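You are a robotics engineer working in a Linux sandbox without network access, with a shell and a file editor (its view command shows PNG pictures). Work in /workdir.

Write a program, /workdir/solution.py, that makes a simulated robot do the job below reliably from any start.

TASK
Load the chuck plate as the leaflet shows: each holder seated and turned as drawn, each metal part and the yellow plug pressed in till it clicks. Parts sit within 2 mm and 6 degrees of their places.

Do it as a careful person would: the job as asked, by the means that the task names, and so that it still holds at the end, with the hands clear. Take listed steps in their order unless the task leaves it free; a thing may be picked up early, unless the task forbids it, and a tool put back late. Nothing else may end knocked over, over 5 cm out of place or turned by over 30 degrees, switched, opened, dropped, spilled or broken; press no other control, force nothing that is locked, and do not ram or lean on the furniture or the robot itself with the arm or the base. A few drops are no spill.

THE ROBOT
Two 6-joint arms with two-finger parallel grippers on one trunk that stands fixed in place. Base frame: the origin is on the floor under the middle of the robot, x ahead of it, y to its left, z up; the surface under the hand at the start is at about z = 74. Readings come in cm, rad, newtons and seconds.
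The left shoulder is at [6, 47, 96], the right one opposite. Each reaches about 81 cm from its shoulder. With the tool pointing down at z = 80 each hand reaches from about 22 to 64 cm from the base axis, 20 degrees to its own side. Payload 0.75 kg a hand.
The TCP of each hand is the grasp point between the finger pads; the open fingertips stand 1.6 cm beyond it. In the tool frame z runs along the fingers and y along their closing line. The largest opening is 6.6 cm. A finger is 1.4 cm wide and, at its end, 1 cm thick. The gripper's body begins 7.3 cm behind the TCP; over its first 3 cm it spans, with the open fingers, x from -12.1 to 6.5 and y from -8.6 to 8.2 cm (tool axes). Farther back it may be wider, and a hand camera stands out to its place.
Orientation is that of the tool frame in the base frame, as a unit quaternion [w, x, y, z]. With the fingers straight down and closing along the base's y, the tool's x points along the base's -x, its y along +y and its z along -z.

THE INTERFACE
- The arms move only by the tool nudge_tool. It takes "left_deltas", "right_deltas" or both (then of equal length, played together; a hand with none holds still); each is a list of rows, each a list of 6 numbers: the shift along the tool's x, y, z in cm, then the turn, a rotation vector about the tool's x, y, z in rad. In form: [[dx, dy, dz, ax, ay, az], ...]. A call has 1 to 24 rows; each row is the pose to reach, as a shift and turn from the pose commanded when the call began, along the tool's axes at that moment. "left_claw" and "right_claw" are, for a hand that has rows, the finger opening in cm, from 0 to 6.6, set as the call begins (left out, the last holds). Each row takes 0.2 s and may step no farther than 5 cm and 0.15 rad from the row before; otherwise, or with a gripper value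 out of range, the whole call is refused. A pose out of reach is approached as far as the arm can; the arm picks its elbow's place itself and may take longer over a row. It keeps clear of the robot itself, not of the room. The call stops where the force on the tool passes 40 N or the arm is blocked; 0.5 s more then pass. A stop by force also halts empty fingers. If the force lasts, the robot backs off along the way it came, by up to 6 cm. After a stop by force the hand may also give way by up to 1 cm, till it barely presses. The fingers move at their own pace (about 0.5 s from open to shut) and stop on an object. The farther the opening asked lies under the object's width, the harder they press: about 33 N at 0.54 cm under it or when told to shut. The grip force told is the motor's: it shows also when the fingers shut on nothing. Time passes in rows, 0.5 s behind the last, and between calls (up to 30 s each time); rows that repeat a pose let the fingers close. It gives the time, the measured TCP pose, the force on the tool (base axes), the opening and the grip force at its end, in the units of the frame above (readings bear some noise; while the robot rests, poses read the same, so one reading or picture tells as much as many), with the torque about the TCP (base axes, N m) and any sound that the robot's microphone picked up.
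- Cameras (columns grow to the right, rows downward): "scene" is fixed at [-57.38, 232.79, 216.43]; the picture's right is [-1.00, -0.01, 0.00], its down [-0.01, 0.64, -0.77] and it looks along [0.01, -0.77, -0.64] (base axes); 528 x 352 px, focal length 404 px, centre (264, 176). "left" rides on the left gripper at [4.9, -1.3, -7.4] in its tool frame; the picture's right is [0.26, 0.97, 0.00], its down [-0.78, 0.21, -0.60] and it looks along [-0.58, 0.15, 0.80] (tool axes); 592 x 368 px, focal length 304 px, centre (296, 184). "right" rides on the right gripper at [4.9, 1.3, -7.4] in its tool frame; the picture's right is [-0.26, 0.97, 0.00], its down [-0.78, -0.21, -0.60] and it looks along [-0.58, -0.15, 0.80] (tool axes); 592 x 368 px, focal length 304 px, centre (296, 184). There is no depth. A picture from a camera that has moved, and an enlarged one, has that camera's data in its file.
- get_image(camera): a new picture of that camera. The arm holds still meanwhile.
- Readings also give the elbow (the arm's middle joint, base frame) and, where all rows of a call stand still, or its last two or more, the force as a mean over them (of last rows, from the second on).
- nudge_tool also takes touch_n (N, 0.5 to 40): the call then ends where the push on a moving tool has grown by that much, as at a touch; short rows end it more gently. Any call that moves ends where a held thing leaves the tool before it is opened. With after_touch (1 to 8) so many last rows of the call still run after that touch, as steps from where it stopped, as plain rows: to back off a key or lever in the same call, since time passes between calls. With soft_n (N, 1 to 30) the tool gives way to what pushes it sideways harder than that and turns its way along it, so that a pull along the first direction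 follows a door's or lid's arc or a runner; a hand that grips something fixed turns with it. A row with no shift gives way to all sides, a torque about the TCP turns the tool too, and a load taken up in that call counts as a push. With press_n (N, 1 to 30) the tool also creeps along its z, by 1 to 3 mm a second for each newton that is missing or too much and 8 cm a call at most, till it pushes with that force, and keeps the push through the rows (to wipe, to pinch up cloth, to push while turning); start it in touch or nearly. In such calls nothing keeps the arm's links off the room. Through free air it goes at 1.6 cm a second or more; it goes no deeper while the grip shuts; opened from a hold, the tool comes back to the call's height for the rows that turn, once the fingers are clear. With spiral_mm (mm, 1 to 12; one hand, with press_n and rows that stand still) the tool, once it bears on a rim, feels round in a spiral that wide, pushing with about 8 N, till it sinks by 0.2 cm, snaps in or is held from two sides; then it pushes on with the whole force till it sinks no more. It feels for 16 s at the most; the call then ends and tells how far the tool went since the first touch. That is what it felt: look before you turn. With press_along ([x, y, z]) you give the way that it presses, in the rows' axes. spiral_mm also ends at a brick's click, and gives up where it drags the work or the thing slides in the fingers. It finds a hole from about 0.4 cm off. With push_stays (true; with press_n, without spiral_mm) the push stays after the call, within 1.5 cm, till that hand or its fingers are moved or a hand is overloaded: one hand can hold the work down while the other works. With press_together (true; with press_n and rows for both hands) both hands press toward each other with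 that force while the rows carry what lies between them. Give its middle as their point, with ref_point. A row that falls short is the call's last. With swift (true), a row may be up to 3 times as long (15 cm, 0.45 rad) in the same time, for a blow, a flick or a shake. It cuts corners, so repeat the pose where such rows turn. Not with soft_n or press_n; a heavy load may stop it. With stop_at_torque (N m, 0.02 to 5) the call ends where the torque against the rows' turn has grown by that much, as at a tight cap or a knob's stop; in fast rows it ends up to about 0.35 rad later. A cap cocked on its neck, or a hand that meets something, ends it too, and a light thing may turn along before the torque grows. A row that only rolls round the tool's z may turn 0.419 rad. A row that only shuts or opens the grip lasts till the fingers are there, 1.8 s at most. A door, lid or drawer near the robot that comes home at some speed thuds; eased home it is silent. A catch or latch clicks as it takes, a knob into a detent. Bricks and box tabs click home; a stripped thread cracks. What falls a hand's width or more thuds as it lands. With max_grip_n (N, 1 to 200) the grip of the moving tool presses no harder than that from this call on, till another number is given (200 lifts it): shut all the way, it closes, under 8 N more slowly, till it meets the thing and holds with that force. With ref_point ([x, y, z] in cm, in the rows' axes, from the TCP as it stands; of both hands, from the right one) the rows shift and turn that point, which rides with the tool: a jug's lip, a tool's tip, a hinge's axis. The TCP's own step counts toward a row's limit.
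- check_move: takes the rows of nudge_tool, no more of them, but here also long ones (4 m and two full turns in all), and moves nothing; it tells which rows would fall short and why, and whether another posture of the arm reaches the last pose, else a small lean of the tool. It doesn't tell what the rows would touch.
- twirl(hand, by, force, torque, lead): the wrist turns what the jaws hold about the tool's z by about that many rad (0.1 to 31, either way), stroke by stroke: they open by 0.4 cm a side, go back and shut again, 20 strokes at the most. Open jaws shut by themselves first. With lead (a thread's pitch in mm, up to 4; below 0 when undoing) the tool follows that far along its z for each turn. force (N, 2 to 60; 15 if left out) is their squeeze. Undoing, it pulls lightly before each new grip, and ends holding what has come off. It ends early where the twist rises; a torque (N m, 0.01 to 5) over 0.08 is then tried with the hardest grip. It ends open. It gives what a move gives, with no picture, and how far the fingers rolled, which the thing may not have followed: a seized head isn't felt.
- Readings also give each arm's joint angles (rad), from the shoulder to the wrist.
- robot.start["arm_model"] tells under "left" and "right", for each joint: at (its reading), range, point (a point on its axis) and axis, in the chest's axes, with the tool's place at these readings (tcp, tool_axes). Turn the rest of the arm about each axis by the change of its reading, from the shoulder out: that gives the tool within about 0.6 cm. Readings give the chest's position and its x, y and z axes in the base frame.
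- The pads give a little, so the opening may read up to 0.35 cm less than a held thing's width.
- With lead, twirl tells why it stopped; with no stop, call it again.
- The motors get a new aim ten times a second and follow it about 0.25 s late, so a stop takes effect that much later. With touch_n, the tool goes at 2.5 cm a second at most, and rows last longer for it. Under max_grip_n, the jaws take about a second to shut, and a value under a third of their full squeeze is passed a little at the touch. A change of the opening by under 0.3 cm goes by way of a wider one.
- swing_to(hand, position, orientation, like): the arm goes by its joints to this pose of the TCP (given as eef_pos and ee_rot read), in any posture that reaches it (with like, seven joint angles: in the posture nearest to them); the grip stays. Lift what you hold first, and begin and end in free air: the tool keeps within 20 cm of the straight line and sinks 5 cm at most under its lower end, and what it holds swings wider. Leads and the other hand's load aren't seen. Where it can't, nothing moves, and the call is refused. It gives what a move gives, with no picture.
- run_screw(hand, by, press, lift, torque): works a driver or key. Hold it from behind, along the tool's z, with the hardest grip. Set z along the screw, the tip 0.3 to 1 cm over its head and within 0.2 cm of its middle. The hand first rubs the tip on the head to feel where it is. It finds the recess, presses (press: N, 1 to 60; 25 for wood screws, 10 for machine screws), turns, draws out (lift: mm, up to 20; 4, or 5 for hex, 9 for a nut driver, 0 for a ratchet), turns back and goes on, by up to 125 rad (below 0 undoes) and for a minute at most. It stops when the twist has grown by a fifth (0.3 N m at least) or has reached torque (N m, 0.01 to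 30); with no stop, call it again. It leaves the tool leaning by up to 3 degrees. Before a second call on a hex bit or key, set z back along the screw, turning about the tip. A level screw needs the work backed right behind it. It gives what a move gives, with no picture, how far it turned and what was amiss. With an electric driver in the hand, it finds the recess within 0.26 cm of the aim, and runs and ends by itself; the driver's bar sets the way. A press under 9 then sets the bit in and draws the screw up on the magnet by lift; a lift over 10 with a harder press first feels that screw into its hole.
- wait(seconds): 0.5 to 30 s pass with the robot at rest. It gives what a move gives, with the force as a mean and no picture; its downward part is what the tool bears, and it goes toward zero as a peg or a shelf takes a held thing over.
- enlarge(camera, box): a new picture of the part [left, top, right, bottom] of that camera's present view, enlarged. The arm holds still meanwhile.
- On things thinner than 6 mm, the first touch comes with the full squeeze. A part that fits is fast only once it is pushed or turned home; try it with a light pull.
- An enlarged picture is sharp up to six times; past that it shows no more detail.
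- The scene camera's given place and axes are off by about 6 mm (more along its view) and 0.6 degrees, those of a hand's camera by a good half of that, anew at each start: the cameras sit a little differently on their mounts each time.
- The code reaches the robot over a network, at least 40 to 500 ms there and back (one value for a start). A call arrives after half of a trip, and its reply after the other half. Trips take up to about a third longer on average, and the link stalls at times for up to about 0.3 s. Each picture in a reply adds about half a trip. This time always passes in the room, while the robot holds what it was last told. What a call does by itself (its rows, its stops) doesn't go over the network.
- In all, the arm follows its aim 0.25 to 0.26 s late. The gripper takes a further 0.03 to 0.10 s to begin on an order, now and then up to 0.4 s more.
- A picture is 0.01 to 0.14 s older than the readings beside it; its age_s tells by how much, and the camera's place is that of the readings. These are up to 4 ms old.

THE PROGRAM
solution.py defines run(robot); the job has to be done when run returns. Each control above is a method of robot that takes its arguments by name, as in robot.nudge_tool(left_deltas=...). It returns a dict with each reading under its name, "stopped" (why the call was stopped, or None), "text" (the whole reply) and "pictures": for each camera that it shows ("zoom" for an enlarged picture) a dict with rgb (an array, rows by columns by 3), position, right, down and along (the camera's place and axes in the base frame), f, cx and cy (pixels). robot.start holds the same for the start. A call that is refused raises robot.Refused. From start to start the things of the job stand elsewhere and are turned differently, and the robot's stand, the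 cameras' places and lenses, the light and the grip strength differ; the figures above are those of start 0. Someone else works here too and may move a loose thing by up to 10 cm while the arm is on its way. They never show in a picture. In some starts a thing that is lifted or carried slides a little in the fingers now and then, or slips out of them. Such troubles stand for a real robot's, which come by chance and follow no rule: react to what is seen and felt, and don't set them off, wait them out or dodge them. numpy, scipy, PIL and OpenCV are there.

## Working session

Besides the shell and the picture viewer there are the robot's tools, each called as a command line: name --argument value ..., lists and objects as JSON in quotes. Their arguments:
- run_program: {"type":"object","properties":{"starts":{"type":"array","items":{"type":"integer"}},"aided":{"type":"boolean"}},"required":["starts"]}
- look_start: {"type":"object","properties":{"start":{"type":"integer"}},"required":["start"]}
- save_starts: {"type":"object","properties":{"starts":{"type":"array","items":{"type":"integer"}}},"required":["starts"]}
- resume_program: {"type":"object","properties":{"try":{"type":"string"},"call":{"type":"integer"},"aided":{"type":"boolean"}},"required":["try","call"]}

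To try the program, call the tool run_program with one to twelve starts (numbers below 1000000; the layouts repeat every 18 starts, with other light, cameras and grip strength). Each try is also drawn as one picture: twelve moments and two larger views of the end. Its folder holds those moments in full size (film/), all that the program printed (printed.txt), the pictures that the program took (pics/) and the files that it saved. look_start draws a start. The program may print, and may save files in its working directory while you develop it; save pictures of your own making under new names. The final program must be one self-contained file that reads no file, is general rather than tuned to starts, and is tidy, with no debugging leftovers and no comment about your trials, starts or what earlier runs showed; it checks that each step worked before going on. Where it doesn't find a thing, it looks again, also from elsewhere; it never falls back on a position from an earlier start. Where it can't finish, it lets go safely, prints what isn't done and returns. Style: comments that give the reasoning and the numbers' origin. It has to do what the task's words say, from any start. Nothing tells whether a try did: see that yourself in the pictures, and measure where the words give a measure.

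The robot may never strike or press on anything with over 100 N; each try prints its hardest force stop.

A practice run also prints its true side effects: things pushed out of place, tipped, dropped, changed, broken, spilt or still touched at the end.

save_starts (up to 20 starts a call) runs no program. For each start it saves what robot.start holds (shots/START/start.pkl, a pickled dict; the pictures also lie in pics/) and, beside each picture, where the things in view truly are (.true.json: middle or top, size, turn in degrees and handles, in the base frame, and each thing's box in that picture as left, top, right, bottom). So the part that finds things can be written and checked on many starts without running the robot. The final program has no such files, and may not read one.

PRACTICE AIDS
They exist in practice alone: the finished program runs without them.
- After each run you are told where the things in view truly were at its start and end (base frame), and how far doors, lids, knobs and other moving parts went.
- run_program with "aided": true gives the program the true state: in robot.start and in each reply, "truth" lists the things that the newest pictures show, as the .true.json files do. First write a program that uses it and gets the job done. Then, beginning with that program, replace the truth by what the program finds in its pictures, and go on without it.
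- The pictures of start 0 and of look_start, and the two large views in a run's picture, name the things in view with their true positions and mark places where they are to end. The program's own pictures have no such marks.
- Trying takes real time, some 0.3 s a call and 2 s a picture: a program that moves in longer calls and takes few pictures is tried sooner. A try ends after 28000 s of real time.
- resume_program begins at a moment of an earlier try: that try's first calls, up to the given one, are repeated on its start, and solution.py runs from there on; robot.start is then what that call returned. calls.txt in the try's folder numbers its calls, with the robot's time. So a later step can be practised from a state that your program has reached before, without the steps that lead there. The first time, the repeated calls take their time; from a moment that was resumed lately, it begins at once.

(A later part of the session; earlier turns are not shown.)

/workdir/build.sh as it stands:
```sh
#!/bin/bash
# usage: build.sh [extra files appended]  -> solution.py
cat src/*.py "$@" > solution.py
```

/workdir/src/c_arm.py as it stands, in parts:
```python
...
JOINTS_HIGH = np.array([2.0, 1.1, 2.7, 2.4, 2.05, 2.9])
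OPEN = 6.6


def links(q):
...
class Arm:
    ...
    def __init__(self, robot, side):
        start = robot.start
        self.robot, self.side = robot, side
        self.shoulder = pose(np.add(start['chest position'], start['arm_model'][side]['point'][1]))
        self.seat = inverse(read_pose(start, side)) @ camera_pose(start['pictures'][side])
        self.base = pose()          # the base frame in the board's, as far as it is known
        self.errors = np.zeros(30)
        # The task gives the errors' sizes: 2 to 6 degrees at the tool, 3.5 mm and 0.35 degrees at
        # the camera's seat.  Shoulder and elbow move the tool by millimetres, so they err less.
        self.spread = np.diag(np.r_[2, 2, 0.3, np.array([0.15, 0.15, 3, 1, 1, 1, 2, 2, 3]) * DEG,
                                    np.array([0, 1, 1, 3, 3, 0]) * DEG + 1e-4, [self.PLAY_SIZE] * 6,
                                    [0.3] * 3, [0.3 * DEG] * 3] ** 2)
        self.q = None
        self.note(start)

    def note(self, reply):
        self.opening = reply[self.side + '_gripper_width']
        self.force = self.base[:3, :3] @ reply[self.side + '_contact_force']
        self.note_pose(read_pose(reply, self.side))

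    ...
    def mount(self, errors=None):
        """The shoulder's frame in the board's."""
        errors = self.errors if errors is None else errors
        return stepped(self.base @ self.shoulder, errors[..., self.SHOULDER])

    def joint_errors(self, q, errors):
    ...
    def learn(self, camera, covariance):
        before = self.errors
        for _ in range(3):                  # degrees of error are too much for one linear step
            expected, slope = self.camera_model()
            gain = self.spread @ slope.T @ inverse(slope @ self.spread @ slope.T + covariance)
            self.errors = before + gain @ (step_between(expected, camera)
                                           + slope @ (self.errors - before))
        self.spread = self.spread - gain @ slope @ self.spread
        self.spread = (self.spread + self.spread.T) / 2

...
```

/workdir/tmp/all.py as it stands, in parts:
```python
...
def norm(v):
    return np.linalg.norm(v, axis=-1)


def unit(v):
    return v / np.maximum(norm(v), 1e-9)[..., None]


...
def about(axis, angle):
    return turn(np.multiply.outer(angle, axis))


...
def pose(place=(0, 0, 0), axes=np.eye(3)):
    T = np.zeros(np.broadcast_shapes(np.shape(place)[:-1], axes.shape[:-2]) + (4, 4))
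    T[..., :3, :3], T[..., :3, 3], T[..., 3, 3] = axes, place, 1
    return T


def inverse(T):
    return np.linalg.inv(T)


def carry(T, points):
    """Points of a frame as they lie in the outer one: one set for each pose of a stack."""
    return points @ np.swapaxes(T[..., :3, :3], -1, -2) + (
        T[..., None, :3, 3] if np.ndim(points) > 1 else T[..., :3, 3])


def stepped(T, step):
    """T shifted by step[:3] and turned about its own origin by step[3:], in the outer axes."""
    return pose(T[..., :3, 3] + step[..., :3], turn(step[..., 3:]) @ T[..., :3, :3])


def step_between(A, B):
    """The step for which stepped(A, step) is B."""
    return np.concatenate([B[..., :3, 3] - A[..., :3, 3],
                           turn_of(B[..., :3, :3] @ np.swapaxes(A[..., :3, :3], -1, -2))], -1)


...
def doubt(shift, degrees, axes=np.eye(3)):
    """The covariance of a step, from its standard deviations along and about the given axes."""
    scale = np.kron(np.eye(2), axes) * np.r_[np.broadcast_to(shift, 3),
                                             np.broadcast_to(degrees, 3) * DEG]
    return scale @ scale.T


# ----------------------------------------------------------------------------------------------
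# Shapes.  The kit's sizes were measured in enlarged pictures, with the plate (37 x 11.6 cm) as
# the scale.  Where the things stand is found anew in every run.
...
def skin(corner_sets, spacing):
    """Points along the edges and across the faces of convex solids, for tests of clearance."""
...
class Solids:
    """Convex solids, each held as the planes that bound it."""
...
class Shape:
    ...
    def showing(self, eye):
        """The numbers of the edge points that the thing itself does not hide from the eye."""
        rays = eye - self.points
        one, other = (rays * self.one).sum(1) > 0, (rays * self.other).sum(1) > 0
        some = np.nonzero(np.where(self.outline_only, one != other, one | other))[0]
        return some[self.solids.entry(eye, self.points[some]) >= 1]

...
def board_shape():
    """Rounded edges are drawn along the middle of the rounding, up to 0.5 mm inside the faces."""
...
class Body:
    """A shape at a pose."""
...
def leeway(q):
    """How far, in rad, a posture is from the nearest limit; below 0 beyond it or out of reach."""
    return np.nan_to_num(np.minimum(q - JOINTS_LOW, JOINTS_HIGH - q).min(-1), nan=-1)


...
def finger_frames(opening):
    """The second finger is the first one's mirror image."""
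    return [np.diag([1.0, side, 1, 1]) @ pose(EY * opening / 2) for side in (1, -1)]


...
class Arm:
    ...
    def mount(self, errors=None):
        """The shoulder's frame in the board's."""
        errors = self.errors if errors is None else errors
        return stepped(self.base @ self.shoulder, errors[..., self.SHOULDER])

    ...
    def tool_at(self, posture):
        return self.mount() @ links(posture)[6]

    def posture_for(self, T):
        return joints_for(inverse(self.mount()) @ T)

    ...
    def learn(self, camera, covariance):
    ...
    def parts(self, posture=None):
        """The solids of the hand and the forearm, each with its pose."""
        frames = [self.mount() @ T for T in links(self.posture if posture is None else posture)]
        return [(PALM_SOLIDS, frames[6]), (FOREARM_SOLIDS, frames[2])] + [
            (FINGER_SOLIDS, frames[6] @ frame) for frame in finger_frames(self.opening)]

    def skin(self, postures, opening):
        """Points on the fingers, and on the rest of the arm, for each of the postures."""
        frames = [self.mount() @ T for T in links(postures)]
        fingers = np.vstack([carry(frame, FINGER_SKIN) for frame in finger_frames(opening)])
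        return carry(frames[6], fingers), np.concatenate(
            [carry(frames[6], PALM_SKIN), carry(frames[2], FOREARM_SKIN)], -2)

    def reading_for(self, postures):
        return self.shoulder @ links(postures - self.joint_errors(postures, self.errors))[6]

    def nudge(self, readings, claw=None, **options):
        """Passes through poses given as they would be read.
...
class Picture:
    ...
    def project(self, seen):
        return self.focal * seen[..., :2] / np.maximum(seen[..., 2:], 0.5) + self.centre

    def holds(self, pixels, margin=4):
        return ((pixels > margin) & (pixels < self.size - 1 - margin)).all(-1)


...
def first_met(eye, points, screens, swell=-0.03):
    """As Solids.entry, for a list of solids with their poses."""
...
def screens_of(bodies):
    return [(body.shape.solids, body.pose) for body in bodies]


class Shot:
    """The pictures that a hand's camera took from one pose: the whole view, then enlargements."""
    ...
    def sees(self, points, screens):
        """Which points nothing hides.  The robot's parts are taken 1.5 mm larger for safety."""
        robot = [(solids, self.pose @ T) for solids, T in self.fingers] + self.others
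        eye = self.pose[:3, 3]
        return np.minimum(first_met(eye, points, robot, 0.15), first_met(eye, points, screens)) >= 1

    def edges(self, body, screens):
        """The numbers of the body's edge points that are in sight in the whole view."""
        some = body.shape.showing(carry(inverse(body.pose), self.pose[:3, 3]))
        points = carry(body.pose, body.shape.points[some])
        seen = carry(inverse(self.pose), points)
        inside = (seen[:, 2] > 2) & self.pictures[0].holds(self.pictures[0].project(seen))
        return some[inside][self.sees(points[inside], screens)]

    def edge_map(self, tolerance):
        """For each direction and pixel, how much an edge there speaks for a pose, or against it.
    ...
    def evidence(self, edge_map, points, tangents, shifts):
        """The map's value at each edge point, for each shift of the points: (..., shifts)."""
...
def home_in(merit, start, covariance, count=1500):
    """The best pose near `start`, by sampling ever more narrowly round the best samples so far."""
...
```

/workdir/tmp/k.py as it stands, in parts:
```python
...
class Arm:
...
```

```bash
cd /workdir; cat > src/e_cell.py <<'E'
# ----------------------------------------------------------------------------------------------
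# The cell: what stands where, moves that keep clear of it, and pictures tied to the board.
# ----------------------------------------------------------------------------------------------

BOARD_HEIGHT = 75.0         # the task's table height of 74, and the board's thickness
TABLE = Solids([box(200, 200, (TABLE_Z - 30, TABLE_Z))])
# In the base frame: the trunk; and what is kept out of until it has been looked at, namely the
# layer in which the tallest thing could stand and the back of the table, where leaflets stand.
TRUNK = Solids([box((-20, 17), 62, (0, 97))])
UNSEEN_LAYER = Solids([box(200, 200, (70, BOARD_HEIGHT + 11))])
UNSEEN_BACK = Solids([box((64, 200), 200, (70, BOARD_HEIGHT + 27))])
PARKED = np.array([0, -0.35, 1.85, 0, 1.6, 0])     # the hand high and close to its own shoulder


class Stuck(Exception):
    """A step could not be done as planned."""


def eased(count):
    return (1 - np.cos(np.arange(1, count + 1) * np.pi / count)) / 2


class Cell:
    def __init__(self, robot):
        self.robot = robot
        self.arms = [Arm(robot, side) for side in ('left', 'right')]
        self.board = Body(board_shape(), pose())
        self.leaflet = None
        self.things = []
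        self.surveyed = False
        for arm in self.arms:
            arm.base, arm.load = pose(-BOARD_HEIGHT * EZ), None

    def other(self, arm):
        return self.arms[arm is self.arms[0]]

    def standing(self, but=()):
        """The bodies on the table."""
        held = [arm.load for arm in self.arms]
        return [body for body in [self.board, self.leaflet] + self.things
                if body is not None and body not in but and body not in held]

    def obstacles(self, arm, but=(), with_other_arm=True):
        found = [(TABLE, pose()), (TRUNK, arm.base)] + screens_of(self.standing(but))
        found += [(UNSEEN_LAYER, arm.base)] * (not self.surveyed)
        found += [(UNSEEN_BACK, arm.base)] * (self.leaflet is None)
        other = self.other(arm)
        if with_other_arm:
            found += other.parts()
            if other.load:
                found.append((other.load.shape.solids, other.tool @ other.load.in_hand))
        return found

    @staticmethod
    def gaps(points, obstacles, within=3.0):
        """The least distance of each set of points from the obstacles."""
        gaps = np.full(points.shape[:-2], within)
        for solids, T in obstacles:
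            gaps = np.minimum(gaps, solids.gaps(carry(inverse(T), points), within).min(-1))
        return gaps

    def room(self, arm, postures):
        """How clear the arm and its load are of everything, in each of the postures."""
        points = list(arm.skin(postures, arm.opening))
        if arm.load:
            points.append(carry(arm.tool_at(postures) @ arm.load.in_hand, arm.load.kind.skin))
        return self.gaps(np.concatenate(points, -2), self.obstacles(arm))

    # -- moving --------------------------------------------------------------------------------

    def follow(self, arm, postures, rest=0, **options):
        """Runs through the postures, one a row, and stands for `rest` rows at the end."""
        postures = np.vstack([postures] + [postures[-1]] * rest)
        for part in np.array_split(postures, -(-len(postures) // 24)):
            reply = arm.nudge(arm.reading_for(part), **options)
            if reply['stopped']:
                break
        return reply

    def route(self, arm, goal):
        """Waypoints in joint space: straight there if that is clear, else up, over and down."""
        start, best = arm.posture, (-np.inf, None)
        for lifts in sorted(itertools.product((0, 0.12, 0.25, 0.4, 0.6), repeat=2), key=sum):
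            # Leaning back at the shoulder lifts the hand at any reach; the wrist keeps its aim.
            tops = [np.clip(q + lift * np.array([0, -1, 0, 0, 1, 0]), np.minimum(JOINTS_LOW, q),
                            np.maximum(JOINTS_HIGH, q)) for q, lift in zip((start, goal), lifts)]
            way = [start, *tops, goal]
            path = np.vstack([np.linspace(a, b, 2 + int(np.abs(b - a) @ [30, 30, 25, 8, 10, 6]))
                              for a, b in zip(way, way[1:])])
            room, places = self.room(arm, path), arm.tool_at(path)[:, :3, 3]
            # In flight the arm may be 2 cm off its way; near the ends it is slow and true.
            needed = np.minimum(2.5, np.minimum(*(0.7 * room[k] + 0.2 * norm(places - places[k])
                                                  for k in (0, -1))) - 0.1)
            best = max(best, ((room - needed).min(), way), key=lambda pair: pair[0])
            if best[0] >= 0:
                break
        if best[0] < -1:
            raise Stuck(f'no clear way for the {arm.side} arm')
        return best[1]

    def travel(self, arm, goal, **options):
        way = self.route(arm, goal)
        for a, b in zip(way, way[1:]):
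            tools = arm.tool_at(np.linspace(a, b, 12))
            steps = np.abs(step_between(tools[:-1], tools[1:]))
            # Rows may be 5 cm and 0.15 rad long; easing makes the middle ones pi/2 times the mean.
            count = 11 * np.pi / 2 * max(norm(steps[:, :3]).max() / (3.0 if arm.load else 4.0),
                                         norm(steps[:, 3:]).max() / 0.12)
            if count > 0.3:
                reply = self.follow(arm, a + np.outer(eased(int(count) + 2), b - a), **options)
                if reply['stopped']:
                    raise Stuck(f'the {arm.side} arm was stopped on its way: {reply["stopped"]}')

    def glide(self, arm, target, pace=1.2, rest=0, **options):
        """Moves the tool along a straight line, by at most `pace` cm a row."""
        step = step_between(arm.tool, target)
        count = int(np.pi / 2 * max(norm(step[:3]) / pace, norm(step[3:]) / 0.1)) + 1
        postures = arm.posture_for(stepped(arm.tool, np.outer(eased(count), step)))
        if np.isnan(postures).any():
            raise Stuck(f'out of the {arm.side} arm\'s reach')
        return self.follow(arm, postures, rest, **options)

    # -- looking -------------------------------------------------------------------------------

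    def shoot(self, arm):
        picture = self.robot.get_image(camera=arm.side)['pictures'][arm.side]
        return Shot(arm, picture, self.other(arm))

    def enlarge(self, arm, shot, points):
        """Adds an enlargement that holds the points, unless it would gain little."""
        whole = shot.pictures[0]
        pixels = np.clip(whole.project(carry(inverse(shot.pose), points)), 0, whole.size)
        share = max((np.ptp(pixels, axis=0) + 16) / whole.size)
        if share < 0.75:
            size = whole.size * max(share, 1 / 5)
            corner = np.clip((pixels.min(0) + pixels.max(0) - size) / 2, 0, whole.size - size)
            reply = self.robot.enlarge(camera=arm.side, box=np.r_[corner, corner + size].round().tolist())
            shot.pictures.append(Picture(reply['pictures']['zoom']))

    def board_merit(self, shot, count=160):
        """A function that rates poses of the board in the shot, from edges that show at present."""
        shape = self.board.shape
        some = shot.edges(self.board, screens_of(self.standing([self.board])))
        if len(some) < 30:
            return None
        some = RANDOM.choice(some, count, p=shape.lengths[some] / shape.lengths[some].sum())
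        return lambda poses, tolerance: shot.evidence(
            shot.edge_map(tolerance), carry(poses, shape.points[some]),
            shape.tangents[some] @ np.swapaxes(poses[:, :3, :3], 1, 2), np.zeros((1, 3))).mean((1, 2))

    def register(self, arm, shot):
        """Finds where the camera truly was, from the board's edges, and teaches that to the arm."""
        expected, prior = shot.pose, shot.covariance
        screens = screens_of(self.standing([self.board]))
        for widening in (0, 2, 12):
            shot.pose = expected
            merit = self.board_merit(shot) if widening else True
            if merit is None:
                break
            if widening:
                shot.pose = home_in(lambda cameras, tolerance: merit(expected @ inverse(cameras), tolerance),
                                    expected, widening * prior)
            elif np.trace(prior[3:, 3:]) > (0.8 * DEG) ** 2:
                continue                            # too unsure for the fit's reach of 5 pixels
            fit([shot], [self.board], {shot: prior * (1 + widening)}, screens)
            shot.quality = self.board.found / self.board.seen, self.board.seen, widening
            if self.board.found > max(0.55 * self.board.seen, 25):
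                # The shapes' own small errors set a floor under what one picture can tell.
                arm.learn(shot.pose, shot.measured + doubt(0.03, 0.06))
                shot.covariance = shot.covariance + doubt(0.01, 0.02)
                return True
        shot.pose, shot.covariance = expected, prior
        return False

    def look(self, arm):
        shot = self.shoot(arm)
        shot.registered = self.register(arm, shot)
        return shot

    def viewpoint(self, arm, points, distances, earlier=(), but=(), steepness=(30, 85), keep_off=()):
        """A clear posture from which the camera sees most of the points, and from a new side.

        `earlier` lists the places of earlier cameras, each with which of the points it saw.
        """
        count, lens = 6000, Picture(self.robot.start['pictures'][arm.side])
        aims = points[RANDOM.integers(len(points), size=count)] / 2 + points.mean(0) / 2
        sights = about(EZ, RANDOM.uniform(-np.pi, np.pi, count)) @ about(
            EY, np.pi / 2 + RANDOM.uniform(*steepness, count) * DEG)
        # The aim lies in the upper half of the picture, which the fingers leave free.
        axes = (sights @ about(EZ, RANDOM.uniform(-np.pi, np.pi, count))
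                @ about(EX, -RANDOM.uniform(5, 22, count) * DEG))
        cameras = pose(aims - sights[:, :, 2] * RANDOM.uniform(*distances, (count, 1)), axes)
        postures = arm.posture_for(cameras @ inverse(arm.eye))
        usable = leeway(postures) > 0.05
        cameras, postures = cameras[usable], postures[usable]

        seen = carry(inverse(cameras), points)
        fingers = [(FINGER_SOLIDS, inverse(arm.eye) @ T) for T in finger_frames(arm.opening)]
        worth = (lens.holds(lens.project(seen), 15) & (seen[..., 2] > 5)
                 & (first_met(np.zeros(3), seen.reshape(-1, 3), fingers, 0.3) >= 1).reshape(seen.shape[:2]))
        worth = worth * np.minimum(1, np.mean(distances) / norm(seen)) ** 2
        for eye, saw in earlier:
            likeness = (unit(cameras[:, None, :3, 3] - points) * unit(eye - points)).sum(-1)
            worth = worth * np.where(saw, 0.6 * np.minimum(np.arccos(likeness.clip(-1, 1)), 1), 1)
        thrift = 1 / (1 + 0.08 * norm(postures - arm.posture))
        screens = screens_of(self.standing(but)) + self.other(arm).parts()
        best = 0, None
        for k in np.argsort(-worth.sum(1) * thrift)[:400]:
            if worth[k].sum() * thrift[k] <= 1.03 * best[0]:
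                break
            merit = thrift[k] * worth[k] @ (first_met(cameras[k, :3, 3], points, screens) >= 1)
            if merit > best[0] and self.room(arm, postures[k]) > 2.5 and self.gaps(
                    np.vstack(arm.skin(postures[k], arm.opening)), keep_off) > 2.5:
                best = merit, postures[k]
        return best

    # -- the first looks -----------------------------------------------------------------------

    def find_board(self):
        """Looks down on the table from several places until the board has been found."""
        shape = self.board.shape
        for arm, y in zip(self.arms * 3, (10, -10, 25, -25, 0, -40)):
            self.travel(self.other(arm), PARKED)
            tool = pose([27, y, 110 - BOARD_HEIGHT], about(EY, np.pi + 5 * DEG))
            self.travel(arm, arm.posture_for(tool))
            shot, base = self.shoot(arm), arm.base
            camera = shot.pose
            # The board is tried at every cm and every 3 degrees; the tolerance of 5 pixels takes
            # up these steps and the camera's tilt.
            some = shape.showing(np.array([-3.0, 0, 45]))
            some = RANDOM.choice(some, 200, p=shape.lengths[some] / shape.lengths[some].sum())
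            shifts = np.array(list(itertools.product(np.arange(25, 56.0), np.arange(-35, 36.0), [0])))
            guesses = []
            for axes in about(EZ, np.arange(0, 360, 3) * DEG):
                merits = shot.evidence(shot.edge_map(5), shape.points[some] @ axes.T,
                                       shape.tangents[some] @ axes.T, shifts).mean(0)
                guesses.append((merits.max(), pose(shifts[merits.argmax()], axes)))
            for _, guess in sorted(guesses, key=lambda pair: -pair[0])[:4]:
                arm.base = inverse(guess) @ base
                shot.pose, shot.covariance = arm.camera()
                shot.others = []
                if self.register(arm, shot) and self.board.found > 150:
                    self.other(arm).base = arm.mount() @ inverse(arm.shoulder)
                    return shot
            arm.base = base
        raise Stuck('the board with the chuck plate was not found')

    def survey(self, points, shots, count):
        """Adds shots, from whichever arm sees more that is new, until the points are well covered."""
        earlier = []
        for shot in shots:
            earlier.append(self.coverage(shot, points))
        for number in range(count):
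            arm = self.arms[2 * number // count]
            self.travel(self.other(arm), PARKED)
            merit, posture = self.viewpoint(arm, points, (28, 42), earlier, steepness=(45, 88))
            self.travel(arm, posture)
            shots.append(self.look(arm))
            earlier.append(self.coverage(shots[-1], points))

    def coverage(self, shot, points):
        seen, whole = carry(inverse(shot.pose), points), shot.pictures[0]
        return shot.pose[:3, 3], (whole.holds(whole.project(seen), 15) & (norm(seen) < 55)
                                  & shot.sees(points, screens_of(self.standing())))


E
cat > dev/log.py <<'E'
import pickle, time
LOG=[]
class Tap:
    """wraps the robot, logging everything"""
    def __init__(s,robot): s.r=robot; s.start=robot.start; s.Refused=robot.Refused; s.truth={}; s.keep(robot.start)
    def keep(s,r):
        if r.get('truth'): s.last_truth=r['truth']
    def __getattr__(s,name):
        f=getattr(s.r,name)
        def g(**k):
            r=f(**k); s.keep(r); LOG.append((name,k,r)); return r
        return g
def dump(extra=None): pickle.dump((LOG,extra),open('log.pkl','wb'))
def shotdata(s): return dict(pose=s.pose,cov=s.covariance,pics=[dict(rgb=p.rgb,f=p.focal,cx=p.centre[0]+.5,cy=p.centre[1]+.5) for p in s.pictures],fingers=[T for _,T in s.fingers],others=[T for _,T in s.others],reg=getattr(s,'registered',True),q=getattr(s,'quality',None))
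np.set_printoptions(precision=2,suppress=True,linewidth=200)
E
cat > dev/x1.py <<'E'
def run(robot):
    robot=Tap(robot); cell=Cell(robot); t=time.process_time()
    shots=[]
    try:
        shots=[cell.find_board()]; print('board',inverse(cell.arms[1].base)[:3,3],shots[0].quality,time.process_time()-t)
        pts=np.array(list(itertools.product(np.arange(-10,36,4.0),np.arange(-48,42,4.0),[2.0])))
        cell.survey(pts,shots,12)
        for s in shots[1:]: print(s.registered,np.round(getattr(s,'quality',0),2),s.pose[:3,3])
        for a in cell.arms: print(a.side,'sh',a.errors[:3],a.errors[3:6]/DEG,'off',a.errors[6:12]/DEG,'sag',a.errors[12:18]/DEG,'seat',a.errors[24:27],a.errors[27:]/DEG,'sd',np.sqrt(np.diag(a.spread))[24:27])
        print(time.process_time()-t)
        robot.get_image(camera='scene')
    finally:
        truth=[r['truth'] for n,k,r in LOG if r.get('truth')]+[robot.start.get('truth')]
        for n,k,r in LOG: r.pop('pictures',None)
        dump(dict(shots=[shotdata(s) for s in shots],truth=truth,start=robot.start,arms=[(a.base,a.errors,a.spread) for a in cell.arms]))
E
./build.sh dev/log.py dev/x1.py; python3 -c "import solution"
```

```text
(no output)
```

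run_program --starts '[0,1]' --aided true

```text
start 0: the program ran to its end; ended at 105 s after 36 calls; force stops 0; side effects: none; picture: runs/006_start0/film.png
truly, at the start (base frame, cm): sprung holder middle [40.0, 29.3, 77.5], turned 168.0 degrees; sprung holder middle [57.7, 29.9, 79.0], turned -93.0 degrees; sprung holder middle [63.8, 16.4, 76.5], turned -180.0 degrees; slit block middle [51.3, 1.2, 80.1], turned -91.0 degrees; brass comb middle [61.3, -20.7, 77.3], turned -55.0 degrees; dovetail punch middle [41.0, -19.0, 78.8], turned 114.0 degrees; blanking plug middle [46.7, -3.9, 77.0], turned 134.0 degrees; chuck plate middle [35.7, 5.0, 77.9], turned -90.0 degrees; chuck kit board middle [42.0, 3.0, 76.9], turned -90.0 degrees; blue parts case middle [34.0, -46.0, 74.8], turned -8.0 degrees; red parts case middle [48.0, -45.5, 74.8], turned 7.0 degrees
truly, at the end (base frame, cm): sprung holder middle [40.0, 29.3, 77.5], turned 168.0 degrees; sprung holder middle [57.7, 29.9, 79.0], turned -93.0 degrees; sprung holder middle [63.8, 16.4, 76.5], turned -180.0 degrees; slit block middle [51.3, 1.2, 80.1], turned -91.0 degrees; brass comb middle [61.3, -20.7, 77.3], turned -55.0 degrees; dovetail punch middle [41.0, -19.0, 78.8], turned 114.0 degrees; blanking plug middle [46.7, -3.9, 77.0], turned 134.0 degrees; chuck kit board middle [42.0, 3.0, 76.9], turned -90.0 degrees; chuck plate middle [35.7, 5.0, 77.9], turned -90.0 degrees; chuck plate leaflet middle [80.3, 10.0, 87.3], turned -88.0 degrees
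truly, parts that move: brown mailer left inner wall turns from 90 (shut) to 0 (open) degrees: 0 at the start, 0 to 0 on the way, 0 at the end; brown mailer left outer wall turns from 90 (shut) to 0 (open) degrees: -0 at the start, -0 to -0 on the way, -0 at the end; brown mailer front wall turns from 90 (shut) to 0 (open) degrees: -0 at the start, -0 to -0 on the way, -0 at the end; brown mailer left lid wing turns from 90 (shut) to 0 (open) degrees: 0 at the start, 0 to 0 on the way, 0 at the end; brown mailer left front ear turns from 90 (shut) to 0 (open) degrees: -0 at the start, -0 to -0 on the way, -0 at the end; brown mailer left back ear turns from 90 (shut) to 0 (open) degrees: 0 at the start, 0 to 0 on the way, 0 at the end; brown mailer left wall top turns from 90 (shut) to 0 (open) degrees: 0 at the start, 0 to 0 on the way, 0 at the end; brown mailer back wall turns from 90 (shut) to 0 (open) degrees: -0 at the start, -0 to -0 on the way, -0 at the end
board [35.4   5.02 74.92] (np.float64(0.9448709443749035), np.float64(696.6967988065627), 2) 3.09529706
True [  0.93 157.     2.  ] [  3.21 -16.3   31.2 ]
True [  0.9  391.23   2.  ] [20.91 43.4  31.06]
True [  0.93 497.64   0.  ] [19.18 17.84 32.6 ]
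True [  0.88 159.23   0.  ] [15.71  1.58 29.02]
True [  0.92 210.09   0.  ] [ 0.31 19.61 33.01]
True [  0.93 356.55   0.  ] [-12.8    1.46  27.8 ]
True [  0.92 249.79   2.  ] [ -9.98 -43.87  32.39]
True [  0.9  485.13   2.  ] [  4.33 -51.61  28.7 ]
True [  0.86 447.02   2.  ] [  5.91 -20.6   24.71]
True [  0.86 434.97   0.  ] [ 21.03 -49.67  31.04]
True [  0.88 447.51   0.  ] [ 22.33 -18.27  36.24]
True [  0.89 337.19   0.  ] [ 18.58 -16.81  30.51]
left sh [1.56 0.71 0.18] [ 0.05  0.09 -2.91] off [-0.33  0.59 -0.26  0.04  0.06 -3.97] sag [ 0.   -0.41 -0.23  2.38  0.07  0.  ] seat [ 0.25 -0.01 -0.44] [-0.03 -0.09 -0.04] sd [0.07 0.06 0.13]
right sh [-2.65  1.36 -0.1 ] [-0.06  0.02 -2.6 ] off [-0.29 -0.44 -0.14  0.83  0.39 -0.96] sag [ 0.    0.39  0.05 -0.36 -0.49  0.  ] seat [ 0.27 -0.28  0.29] [ 0.06 -0.31  0.02] sd [0.06 0.06 0.13]
20.938650991

start 1: the program ran to its end; ended at 135 s after 43 calls; force stops 0; side effects: none; picture: runs/006_start1/film.png
truly, at the start (base frame, cm): sprung holder middle [57.8, 14.2, 79.0], turned -4.0 degrees; sprung holder middle [58.9, 5.7, 79.0], turned 56.0 degrees; sprung holder middle [60.6, 28.7, 79.0], turned -107.0 degrees; slit block middle [61.2, -21.1, 79.1], turned 143.0 degrees; brass comb middle [52.2, -21.5, 78.3], turned -108.0 degrees; dovetail punch middle [47.0, -5.7, 78.8], turned 74.0 degrees; blanking plug middle [33.8, -31.4, 76.0], turned -38.0 degrees; chuck plate middle [35.7, 5.0, 77.9], turned -90.0 degrees; chuck kit board middle [42.0, 3.0, 76.9], turned -90.0 degrees
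truly, at the end (base frame, cm): sprung holder middle [57.8, 14.2, 79.0], turned -4.0 degrees; sprung holder middle [58.9, 5.7, 79.0], turned 56.0 degrees; sprung holder middle [60.6, 28.7, 79.0], turned -107.0 degrees; slit block middle [61.2, -21.1, 79.1], turned 143.0 degrees; brass comb middle [52.2, -21.5, 78.3], turned -108.0 degrees; dovetail punch middle [47.0, -5.7, 78.8], turned 74.0 degrees; blanking plug middle [33.8, -31.4, 76.0], turned -38.0 degrees; red parts case middle [48.0, -45.5, 74.8], turned 7.0 degrees; blue parts case middle [34.0, -46.0, 74.8], turned -8.0 degrees; brown mailer left inner wall middle [38.1, -57.6, 74.1], turned to 0.0 degrees (shut 90.0, open 0.0); chuck plate leaflet middle [78.4, -3.8, 87.3], turned -94.0 degrees; brown mailer left outer wall middle [38.1, -64.0, 74.1], turned to -0.0 degrees (shut 90.0, open 0.0); chuck kit board middle [42.0, 3.0, 76.9], turned -90.0 degrees; chuck plate middle [35.7, 5.0, 77.9], turned -90.0 degrees
truly, parts that move: brown mailer left inner wall turns from 90 (shut) to 0 (open) degrees: 0 at the start, 0 to 0 on the way, 0 at the end; brown mailer left wall top turns from 90 (shut) to 0 (open) degrees: 0 at the start, 0 to 0 on the way, 0 at the end; brown mailer left outer wall turns from 90 (shut) to 0 (open) degrees: -0 at the start, -0 to -0 on the way, -0 at the end; brown mailer left front ear turns from 90 (shut) to 0 (open) degrees: -0 at the start, -0 to -0 on the way, -0 at the end; brown mailer left back ear turns from 90 (shut) to 0 (open) degrees: 0 at the start, 0 to 0 on the way, 0 at the end; brown mailer left lid wing turns from 90 (shut) to 0 (open) degrees: 0 at the start, 0 to 0 on the way, 0 at the end; brown mailer front wall turns from 90 (shut) to 0 (open) degrees: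 -0 at the start, -0 to -0 on the way, -0 at the end; brown mailer back wall turns from 90 (shut) to 0 (open) degrees: -0 at the start, -0 to -0 on the way, -0 at the end
board [33.75  3.84 74.85] (np.float64(0.8547201468404745), np.float64(706.8582085937052), 2) 3.117299444
True [  0.82 390.73   2.  ] [ 8.84 34.36 28.28]
True [  0.82 306.46   0.  ] [-5.65  0.47 29.1 ]
True [  0.87 356.4    2.  ] [ 9.18 40.82 32.66]
True [  0.8 217.7   0. ] [16.29  2.79 26.92]
True [  0.82 312.97   0.  ] [15.76  0.7  31.29]
True [  0.85 584.93   0.  ] [ -7.45 -16.21  30.26]
True [  0.96 156.32   2.  ] [ 10.05 -51.1   29.32]
True [  0.93 296.36   2.  ] [ -5.09 -34.33  34.06]
True [  0.94 265.27   0.  ] [-11.19 -41.05  29.9 ]
True [  0.95 392.08   2.  ] [  2.2  -21.31  27.67]
True [  0.9  294.92   0.  ] [ 5.86 -5.62 29.66]
True [  0.89 443.09   0.  ] [ 23.   -39.57  24.79]
left sh [ 1.77 -1.33  0.1 ] [-0.1   0.24  4.17] off [ 0.47 -0.1   0.21 -5.14  1.58  2.42] sag [ 0.   -0.38  0.1   0.05 -0.31  0.  ] seat [ 0.06  0.44 -0.39] [-0.24 -0.08 -0.01] sd [0.04 0.05 0.07]
right sh [-1.61 -0.96 -0.16] [-0.22 -0.13  0.68] off [ 0.08 -0.7   0.06 -2.27  0.67  1.67] sag [ 0.    0.62  0.36 -0.8   0.34  0.  ] seat [-0.08  0.27  0.12] [-0.09  0.12 -0.02] sd [0.06 0.06 0.12]
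23.492447982
```

```bash
cd /workdir; python3 - <<'E'
import re
s=open('src/c_arm.py').read()
s=s.replace("""        self.base = pose()          # the base frame in the board's, as far as it is known
""","""        self.guess = pose(-BOARD_HEIGHT * EZ)       # of the base frame's pose in the board's
        self.load, self.taught = None, False
""")
s=s.replace("self.force = self.base[:3, :3] @ reply","self.force = self.guess[:3, :3] @ reply")
s=s.replace("return stepped(self.base @ self.shoulder, errors[..., self.SHOULDER])\n","""return stepped(self.guess @ self.shoulder, errors[..., self.SHOULDER])

    @property
    def base(self):
        return self.mount() @ inverse(self.shoulder)
""")
s=s.replace("        before = self.errors\n","        before, self.taught = self.errors, True\n")
s=s.replace("OPEN = 6.6\n","OPEN = 6.6\nBOARD_HEIGHT = 75.0         # the task's table height of 74, and the board's thickness\n")
open('src/c_arm.py','w').write(s)
s=open('src/e_cell.py').read()
s=s.replace("BOARD_HEIGHT = 75.0         # the task's table height of 74, and the board's thickness\n","")
s=s.replace("""        for arm in self.arms:
            arm.base, arm.load = pose(-BOARD_HEIGHT * EZ), None
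""","")
s=s.replace("shot, base = self.shoot(arm), arm.base\n            camera = shot.pose\n","shot, base = self.shoot(arm), arm.guess\n")
s=s.replace("arm.base = inverse(guess) @ base","arm.guess = inverse(guess) @ base")
s=s.replace("""                    self.other(arm).base = arm.mount() @ inverse(arm.shoulder)
""","")
s=s.replace("            arm.base = base\n","            arm.guess = base\n")
s=s.replace("""                shot.covariance = shot.covariance + doubt(0.01, 0.02)
""","""                shot.covariance = shot.covariance + doubt(0.01, 0.02)
                if not self.other(arm).taught:
                    self.other(arm).guess = arm.base
""")
s=s.replace("and self.board.found > 150","")
s=s.replace("def register(self, arm, shot):","def register(self, arm, shot, least=25):").replace("max(0.55 * self.board.seen, 25)","max(0.6 * self.board.seen, least)").replace("if self.register(arm, shot) :","if self.register(arm, shot, least=150):")
open('src/e_cell.py','w').write(s)
s=open('dev/x1.py').read()
s=s.replace("        robot.get_image(camera='scene')\n","""        robot.get_image(camera='scene')
        if FINE:
          cell.travel(cell.arms[1],PARKED)
          a=cell.arms[0]
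          for place,tilt in (([0.8,13.5,18],0),([0.8,-9,18],30)):
            T=pose(place,about(EX,-tilt*DEG)@about(EY,np.pi)); cell.travel(a,a.posture_for(T))
            def rep(t): e=step_between(T,a.tool); print(t,e[:3],e[3:]/DEG,a.force)
            rep('arrive')
            for k in range(3): robot.wait(seconds=0.5); a.note(LOG[-1][2]); rep('wait')
            for k in range(4): cell.glide(a,T,rest=0); rep('fix0')
            for rest in (0,4):
              for d in ([.2,0,0],[-.1,0,0],[0,.1,0],[0,-.2,0],[0,0,-2],[0,0,2]):
                T=stepped(T,np.r_[d,0,0,0])
                for k in range(3): cell.glide(a,T,rest=rest); rep(f'{rest} {d} {k}')
""").replace("def run(robot):","FINE=True\ndef run(robot):").replace("(a.base,a.errors","(a.guess,a.errors")
open('dev/x1.py','w').write(s)
E
./build.sh dev/log.py dev/x1.py; python3 -c "import solution"
```

```text
(no output)
```

run_program --starts '[2]' --aided true

```text
start 2: the program ran to its end; ended at 284 s after 128 calls; force stops 0; side effects: none; picture: runs/007_start2/film.png
truly, at the start (base frame, cm): sprung holder middle [60.8, 5.2, 79.0], turned -161.0 degrees; sprung holder middle [46.3, -6.3, 80.0], turned 15.0 degrees; sprung holder middle [54.0, -8.5, 80.0], turned -162.0 degrees; slit block middle [30.3, -25.9, 80.1], turned 178.0 degrees; brass comb middle [63.0, -23.2, 75.3], turned -178.0 degrees; dovetail punch middle [47.3, -30.8, 78.8], turned -38.0 degrees; blanking plug middle [38.0, -22.0, 77.0], turned -124.0 degrees; chuck plate middle [35.7, 0.0, 77.9], turned -90.0 degrees; chuck kit board middle [42.0, -2.0, 76.9], turned -90.0 degrees; blue parts case middle [34.0, -51.0, 74.8], turned -8.0 degrees; red parts case middle [48.0, -50.5, 74.8], turned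 7.0 degrees
truly, at the end (base frame, cm): sprung holder middle [60.8, 5.2, 79.0], turned -161.0 degrees; sprung holder middle [46.3, -6.3, 80.0], turned 15.0 degrees; sprung holder middle [54.0, -8.5, 80.0], turned -162.0 degrees; slit block middle [30.3, -25.9, 80.1], turned 178.0 degrees; dovetail punch middle [47.3, -30.8, 78.8], turned -38.0 degrees; blanking plug middle [38.0, -22.0, 77.0], turned -124.0 degrees; chuck plate middle [35.7, 0.0, 77.9], turned -90.0 degrees; chuck kit board middle [42.0, -2.0, 76.9], turned -90.0 degrees; blue parts case middle [34.0, -51.0, 74.8], turned -8.0 degrees; red parts case middle [48.0, -50.5, 74.8], turned 7.0 degrees; brown mailer left inner wall middle [38.1, -62.6, 74.1], turned to 0.0 degrees (shut 90.0, open 0.0); brown mailer left wall top middle [38.1, -65.7, 74.1], turned to 0.0 degrees (shut 90.0, open 0.0); brown mailer left front ear middle [30.1, -70.0, 74.1], turned to -0.0 degrees (shut 90.0, open 0.0); brown mailer left outer wall middle [38.1, -69.0, 74.1], turned to -0.0 degrees (shut 90.0, open 0.0); brown mailer left back ear middle [46.1, -69.9, 74.1], turned to 0.0 degrees (shut 90.0, open 0.0)
truly, parts that move: brown mailer left inner wall turns from 90 (shut) to 0 (open) degrees: 0 at the start, 0 to 0 on the way, 0 at the end; brown mailer left wall top turns from 90 (shut) to 0 (open) degrees: 0 at the start, 0 to 0 on the way, 0 at the end; brown mailer left outer wall turns from 90 (shut) to 0 (open) degrees: -0 at the start, -0 to -0 on the way, -0 at the end; brown mailer left back ear turns from 90 (shut) to 0 (open) degrees: 0 at the start, 0 to 0 on the way, 0 at the end; brown mailer left front ear turns from 90 (shut) to 0 (open) degrees: -0 at the start, -0 to -0 on the way, -0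 at the end; brown mailer front wall turns from 90 (shut) to 0 (open) degrees: -0 at the start, -0 to -0 on the way, -0 at the end; brown mailer back wall turns from 90 (shut) to 0 (open) degrees: -0 at the start, -0 to -0 on the way, -0 at the end
33 12.25 -3.6 ]
0 [-0.1, 0, 0] 0 [0.15 0.08 0.02] [ 0.1  -0.13 -0.18] [-7.73 12.05 -4.4 ]
0 [-0.1, 0, 0] 1 [-0.   -0.04  0.06] [-0.04 -0.19 -0.39] [-2.08  4.11 -0.8 ]
0 [-0.1, 0, 0] 2 [-0.03 -0.05  0.07] [0.01 0.11 0.24] [ 0.59 -1.9  -0.5 ]
0 [0, 0.1, 0] 0 [-0.05 -0.16  0.07] [0.01 0.22 0.2 ] [ 2.77 -5.42  0.7 ]
0 [0, 0.1, 0] 1 [-0.16 -0.1  -0.15] [-0.01  0.18 -0.35] [  7.43 -12.84   3.3 ]
0 [0, 0.1, 0] 2 [-0.11  0.03 -0.59] [ 0.34  0.13 -0.07] [ 11.79 -18.87   1.  ]
0 [0, -0.2, 0] 0 [-0.07  0.24 -0.48] [0.45 0.16 0.02] [ 3.97 -5.62 -3.3 ]
0 [0, -0.2, 0] 1 [ 0.08 -0.05  0.5 ] [-0.37  0.07  0.09] [-1.98  3.11 -3.  ]
0 [0, -0.2, 0] 2 [ 0.15 -0.06  0.54] [-0.5  -0.26  0.2 ] [ 1.69 -2.01  0.3 ]
0 [0, 0, -2] 0 [ 0.24 -0.1   1.11] [-0.95 -0.96  0.09] [ 1.08 -3.31  4.6 ]
0 [0, 0, -2] 1 [ 0.06  0.   -0.13] [-0.13 -0.04 -0.  ] [-4.55  8.03  0.6 ]
0 [0, 0, -2] 2 [-0.03 -0.01 -0.25] [ 0.13 -0.03 -0.01] [-0.59  1.3   0.5 ]
0 [0, 0, 2] 0 [-0.27  0.22 -1.25] [ 1.27  0.92 -0.31] [-4.95  8.23 -4.5 ]
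0 [0, 0, 2] 1 [-0.08 -0.01 -0.77] [0.7  0.53 0.01] [-1.2  -0.09 -5.7 ]
0 [0, 0, 2] 2 [ 0.06 -0.14  0.25] [-0.25 -0.03  0.13] [ 11.99 -19.07  -0.1 ]
4 [0.2, 0, 0] 0 [-0.07 -0.03  0.05] [-0.36 -0.36 -0.09] [ 13.17 -22.58   0.9 ]
4 [0.2, 0, 0] 1 [-0.07  0.01  0.1 ] [-0.25 -0.21 -0.03] [ 3.17 -6.02 -3.6 ]
4 [0.2, 0, 0] 2 [ 0.03 -0.03  0.94] [-0.26 -0.18 -0.01] [-7.44 10.94 -3.6 ]
4 [-0.1, 0, 0] 0 [0.2  0.   0.39] [-0.36 -0.34  0.34] [ 5.34 -9.73  3.6 ]
4 [-0.1, 0, 0] 1 [0.1  0.01 0.26] [-0.37 -0.25 -0.15] [ 0.69 -1.4   2.2 ]
4 [-0.1, 0, 0] 2 [0.09 0.09 0.17] [-0.04 -0.21 -0.05] [-6.14 10.44 -0.2 ]
4 [0, 0.1, 0] 0 [ 0.01 -0.09  0.14] [-0.26  0.04  0.01] [-2.37  4.41  2.2 ]
4 [0, 0.1, 0] 1 [-0.01 -0.05 -0.02] [-0.01  0.3   0.06] [ 2.38 -3.21  4.  ]
4 [0, 0.1, 0] 2 [-0.03  0.   -0.09] [0.1  0.3  0.06] [ 1.09 -1.91  3.2 ]
4 [0, -0.2, 0] 0 [ 0.    0.26 -0.19] [ 0.48 -0.02  0.15] [-10.8   17.66  -3.2 ]
4 [0, -0.2, 0] 1 [-0.05  0.02 -0.1 ] [ 0.34 -0.23 -0.17] [-9.9  16.96 -0.6 ]
4 [0, -0.2, 0] 2 [-0.18 -0.17  0.03] [-0.25  0.24 -0.17] [-4.37  5.63  1.6 ]
4 [0, 0, -2] 0 [ 0.05 -0.17  0.47] [-0.59 -0.51 -0.03] [ 1.48 -2.81  5.1 ]
4 [0, 0, -2] 1 [ 0.03 -0.07 -0.16] [-0.02 -0.06 -0.14] [-4.57  5.53  0.9 ]
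4 [0, 0, -2] 2 [ 0.07  0.03 -0.22] [0.24 0.06 0.29] [ 0.1 -0.5  1.2]
4 [0, 0, 2] 0 [-0.21  0.23 -1.49] [ 1.27  1.09 -0.12] [-2.67  4.42 -5.4 ]
4 [0, 0, 2] 1 [-0.08  0.08 -0.63] [ 0.47  0.39 -0.07] [  5.84 -10.43  -2.9 ]
4 [0, 0, 2] 2 [0.09 0.05 0.08] [-0.   -0.    0.24] [ 2.58 -3.21 -5.7 ]
```

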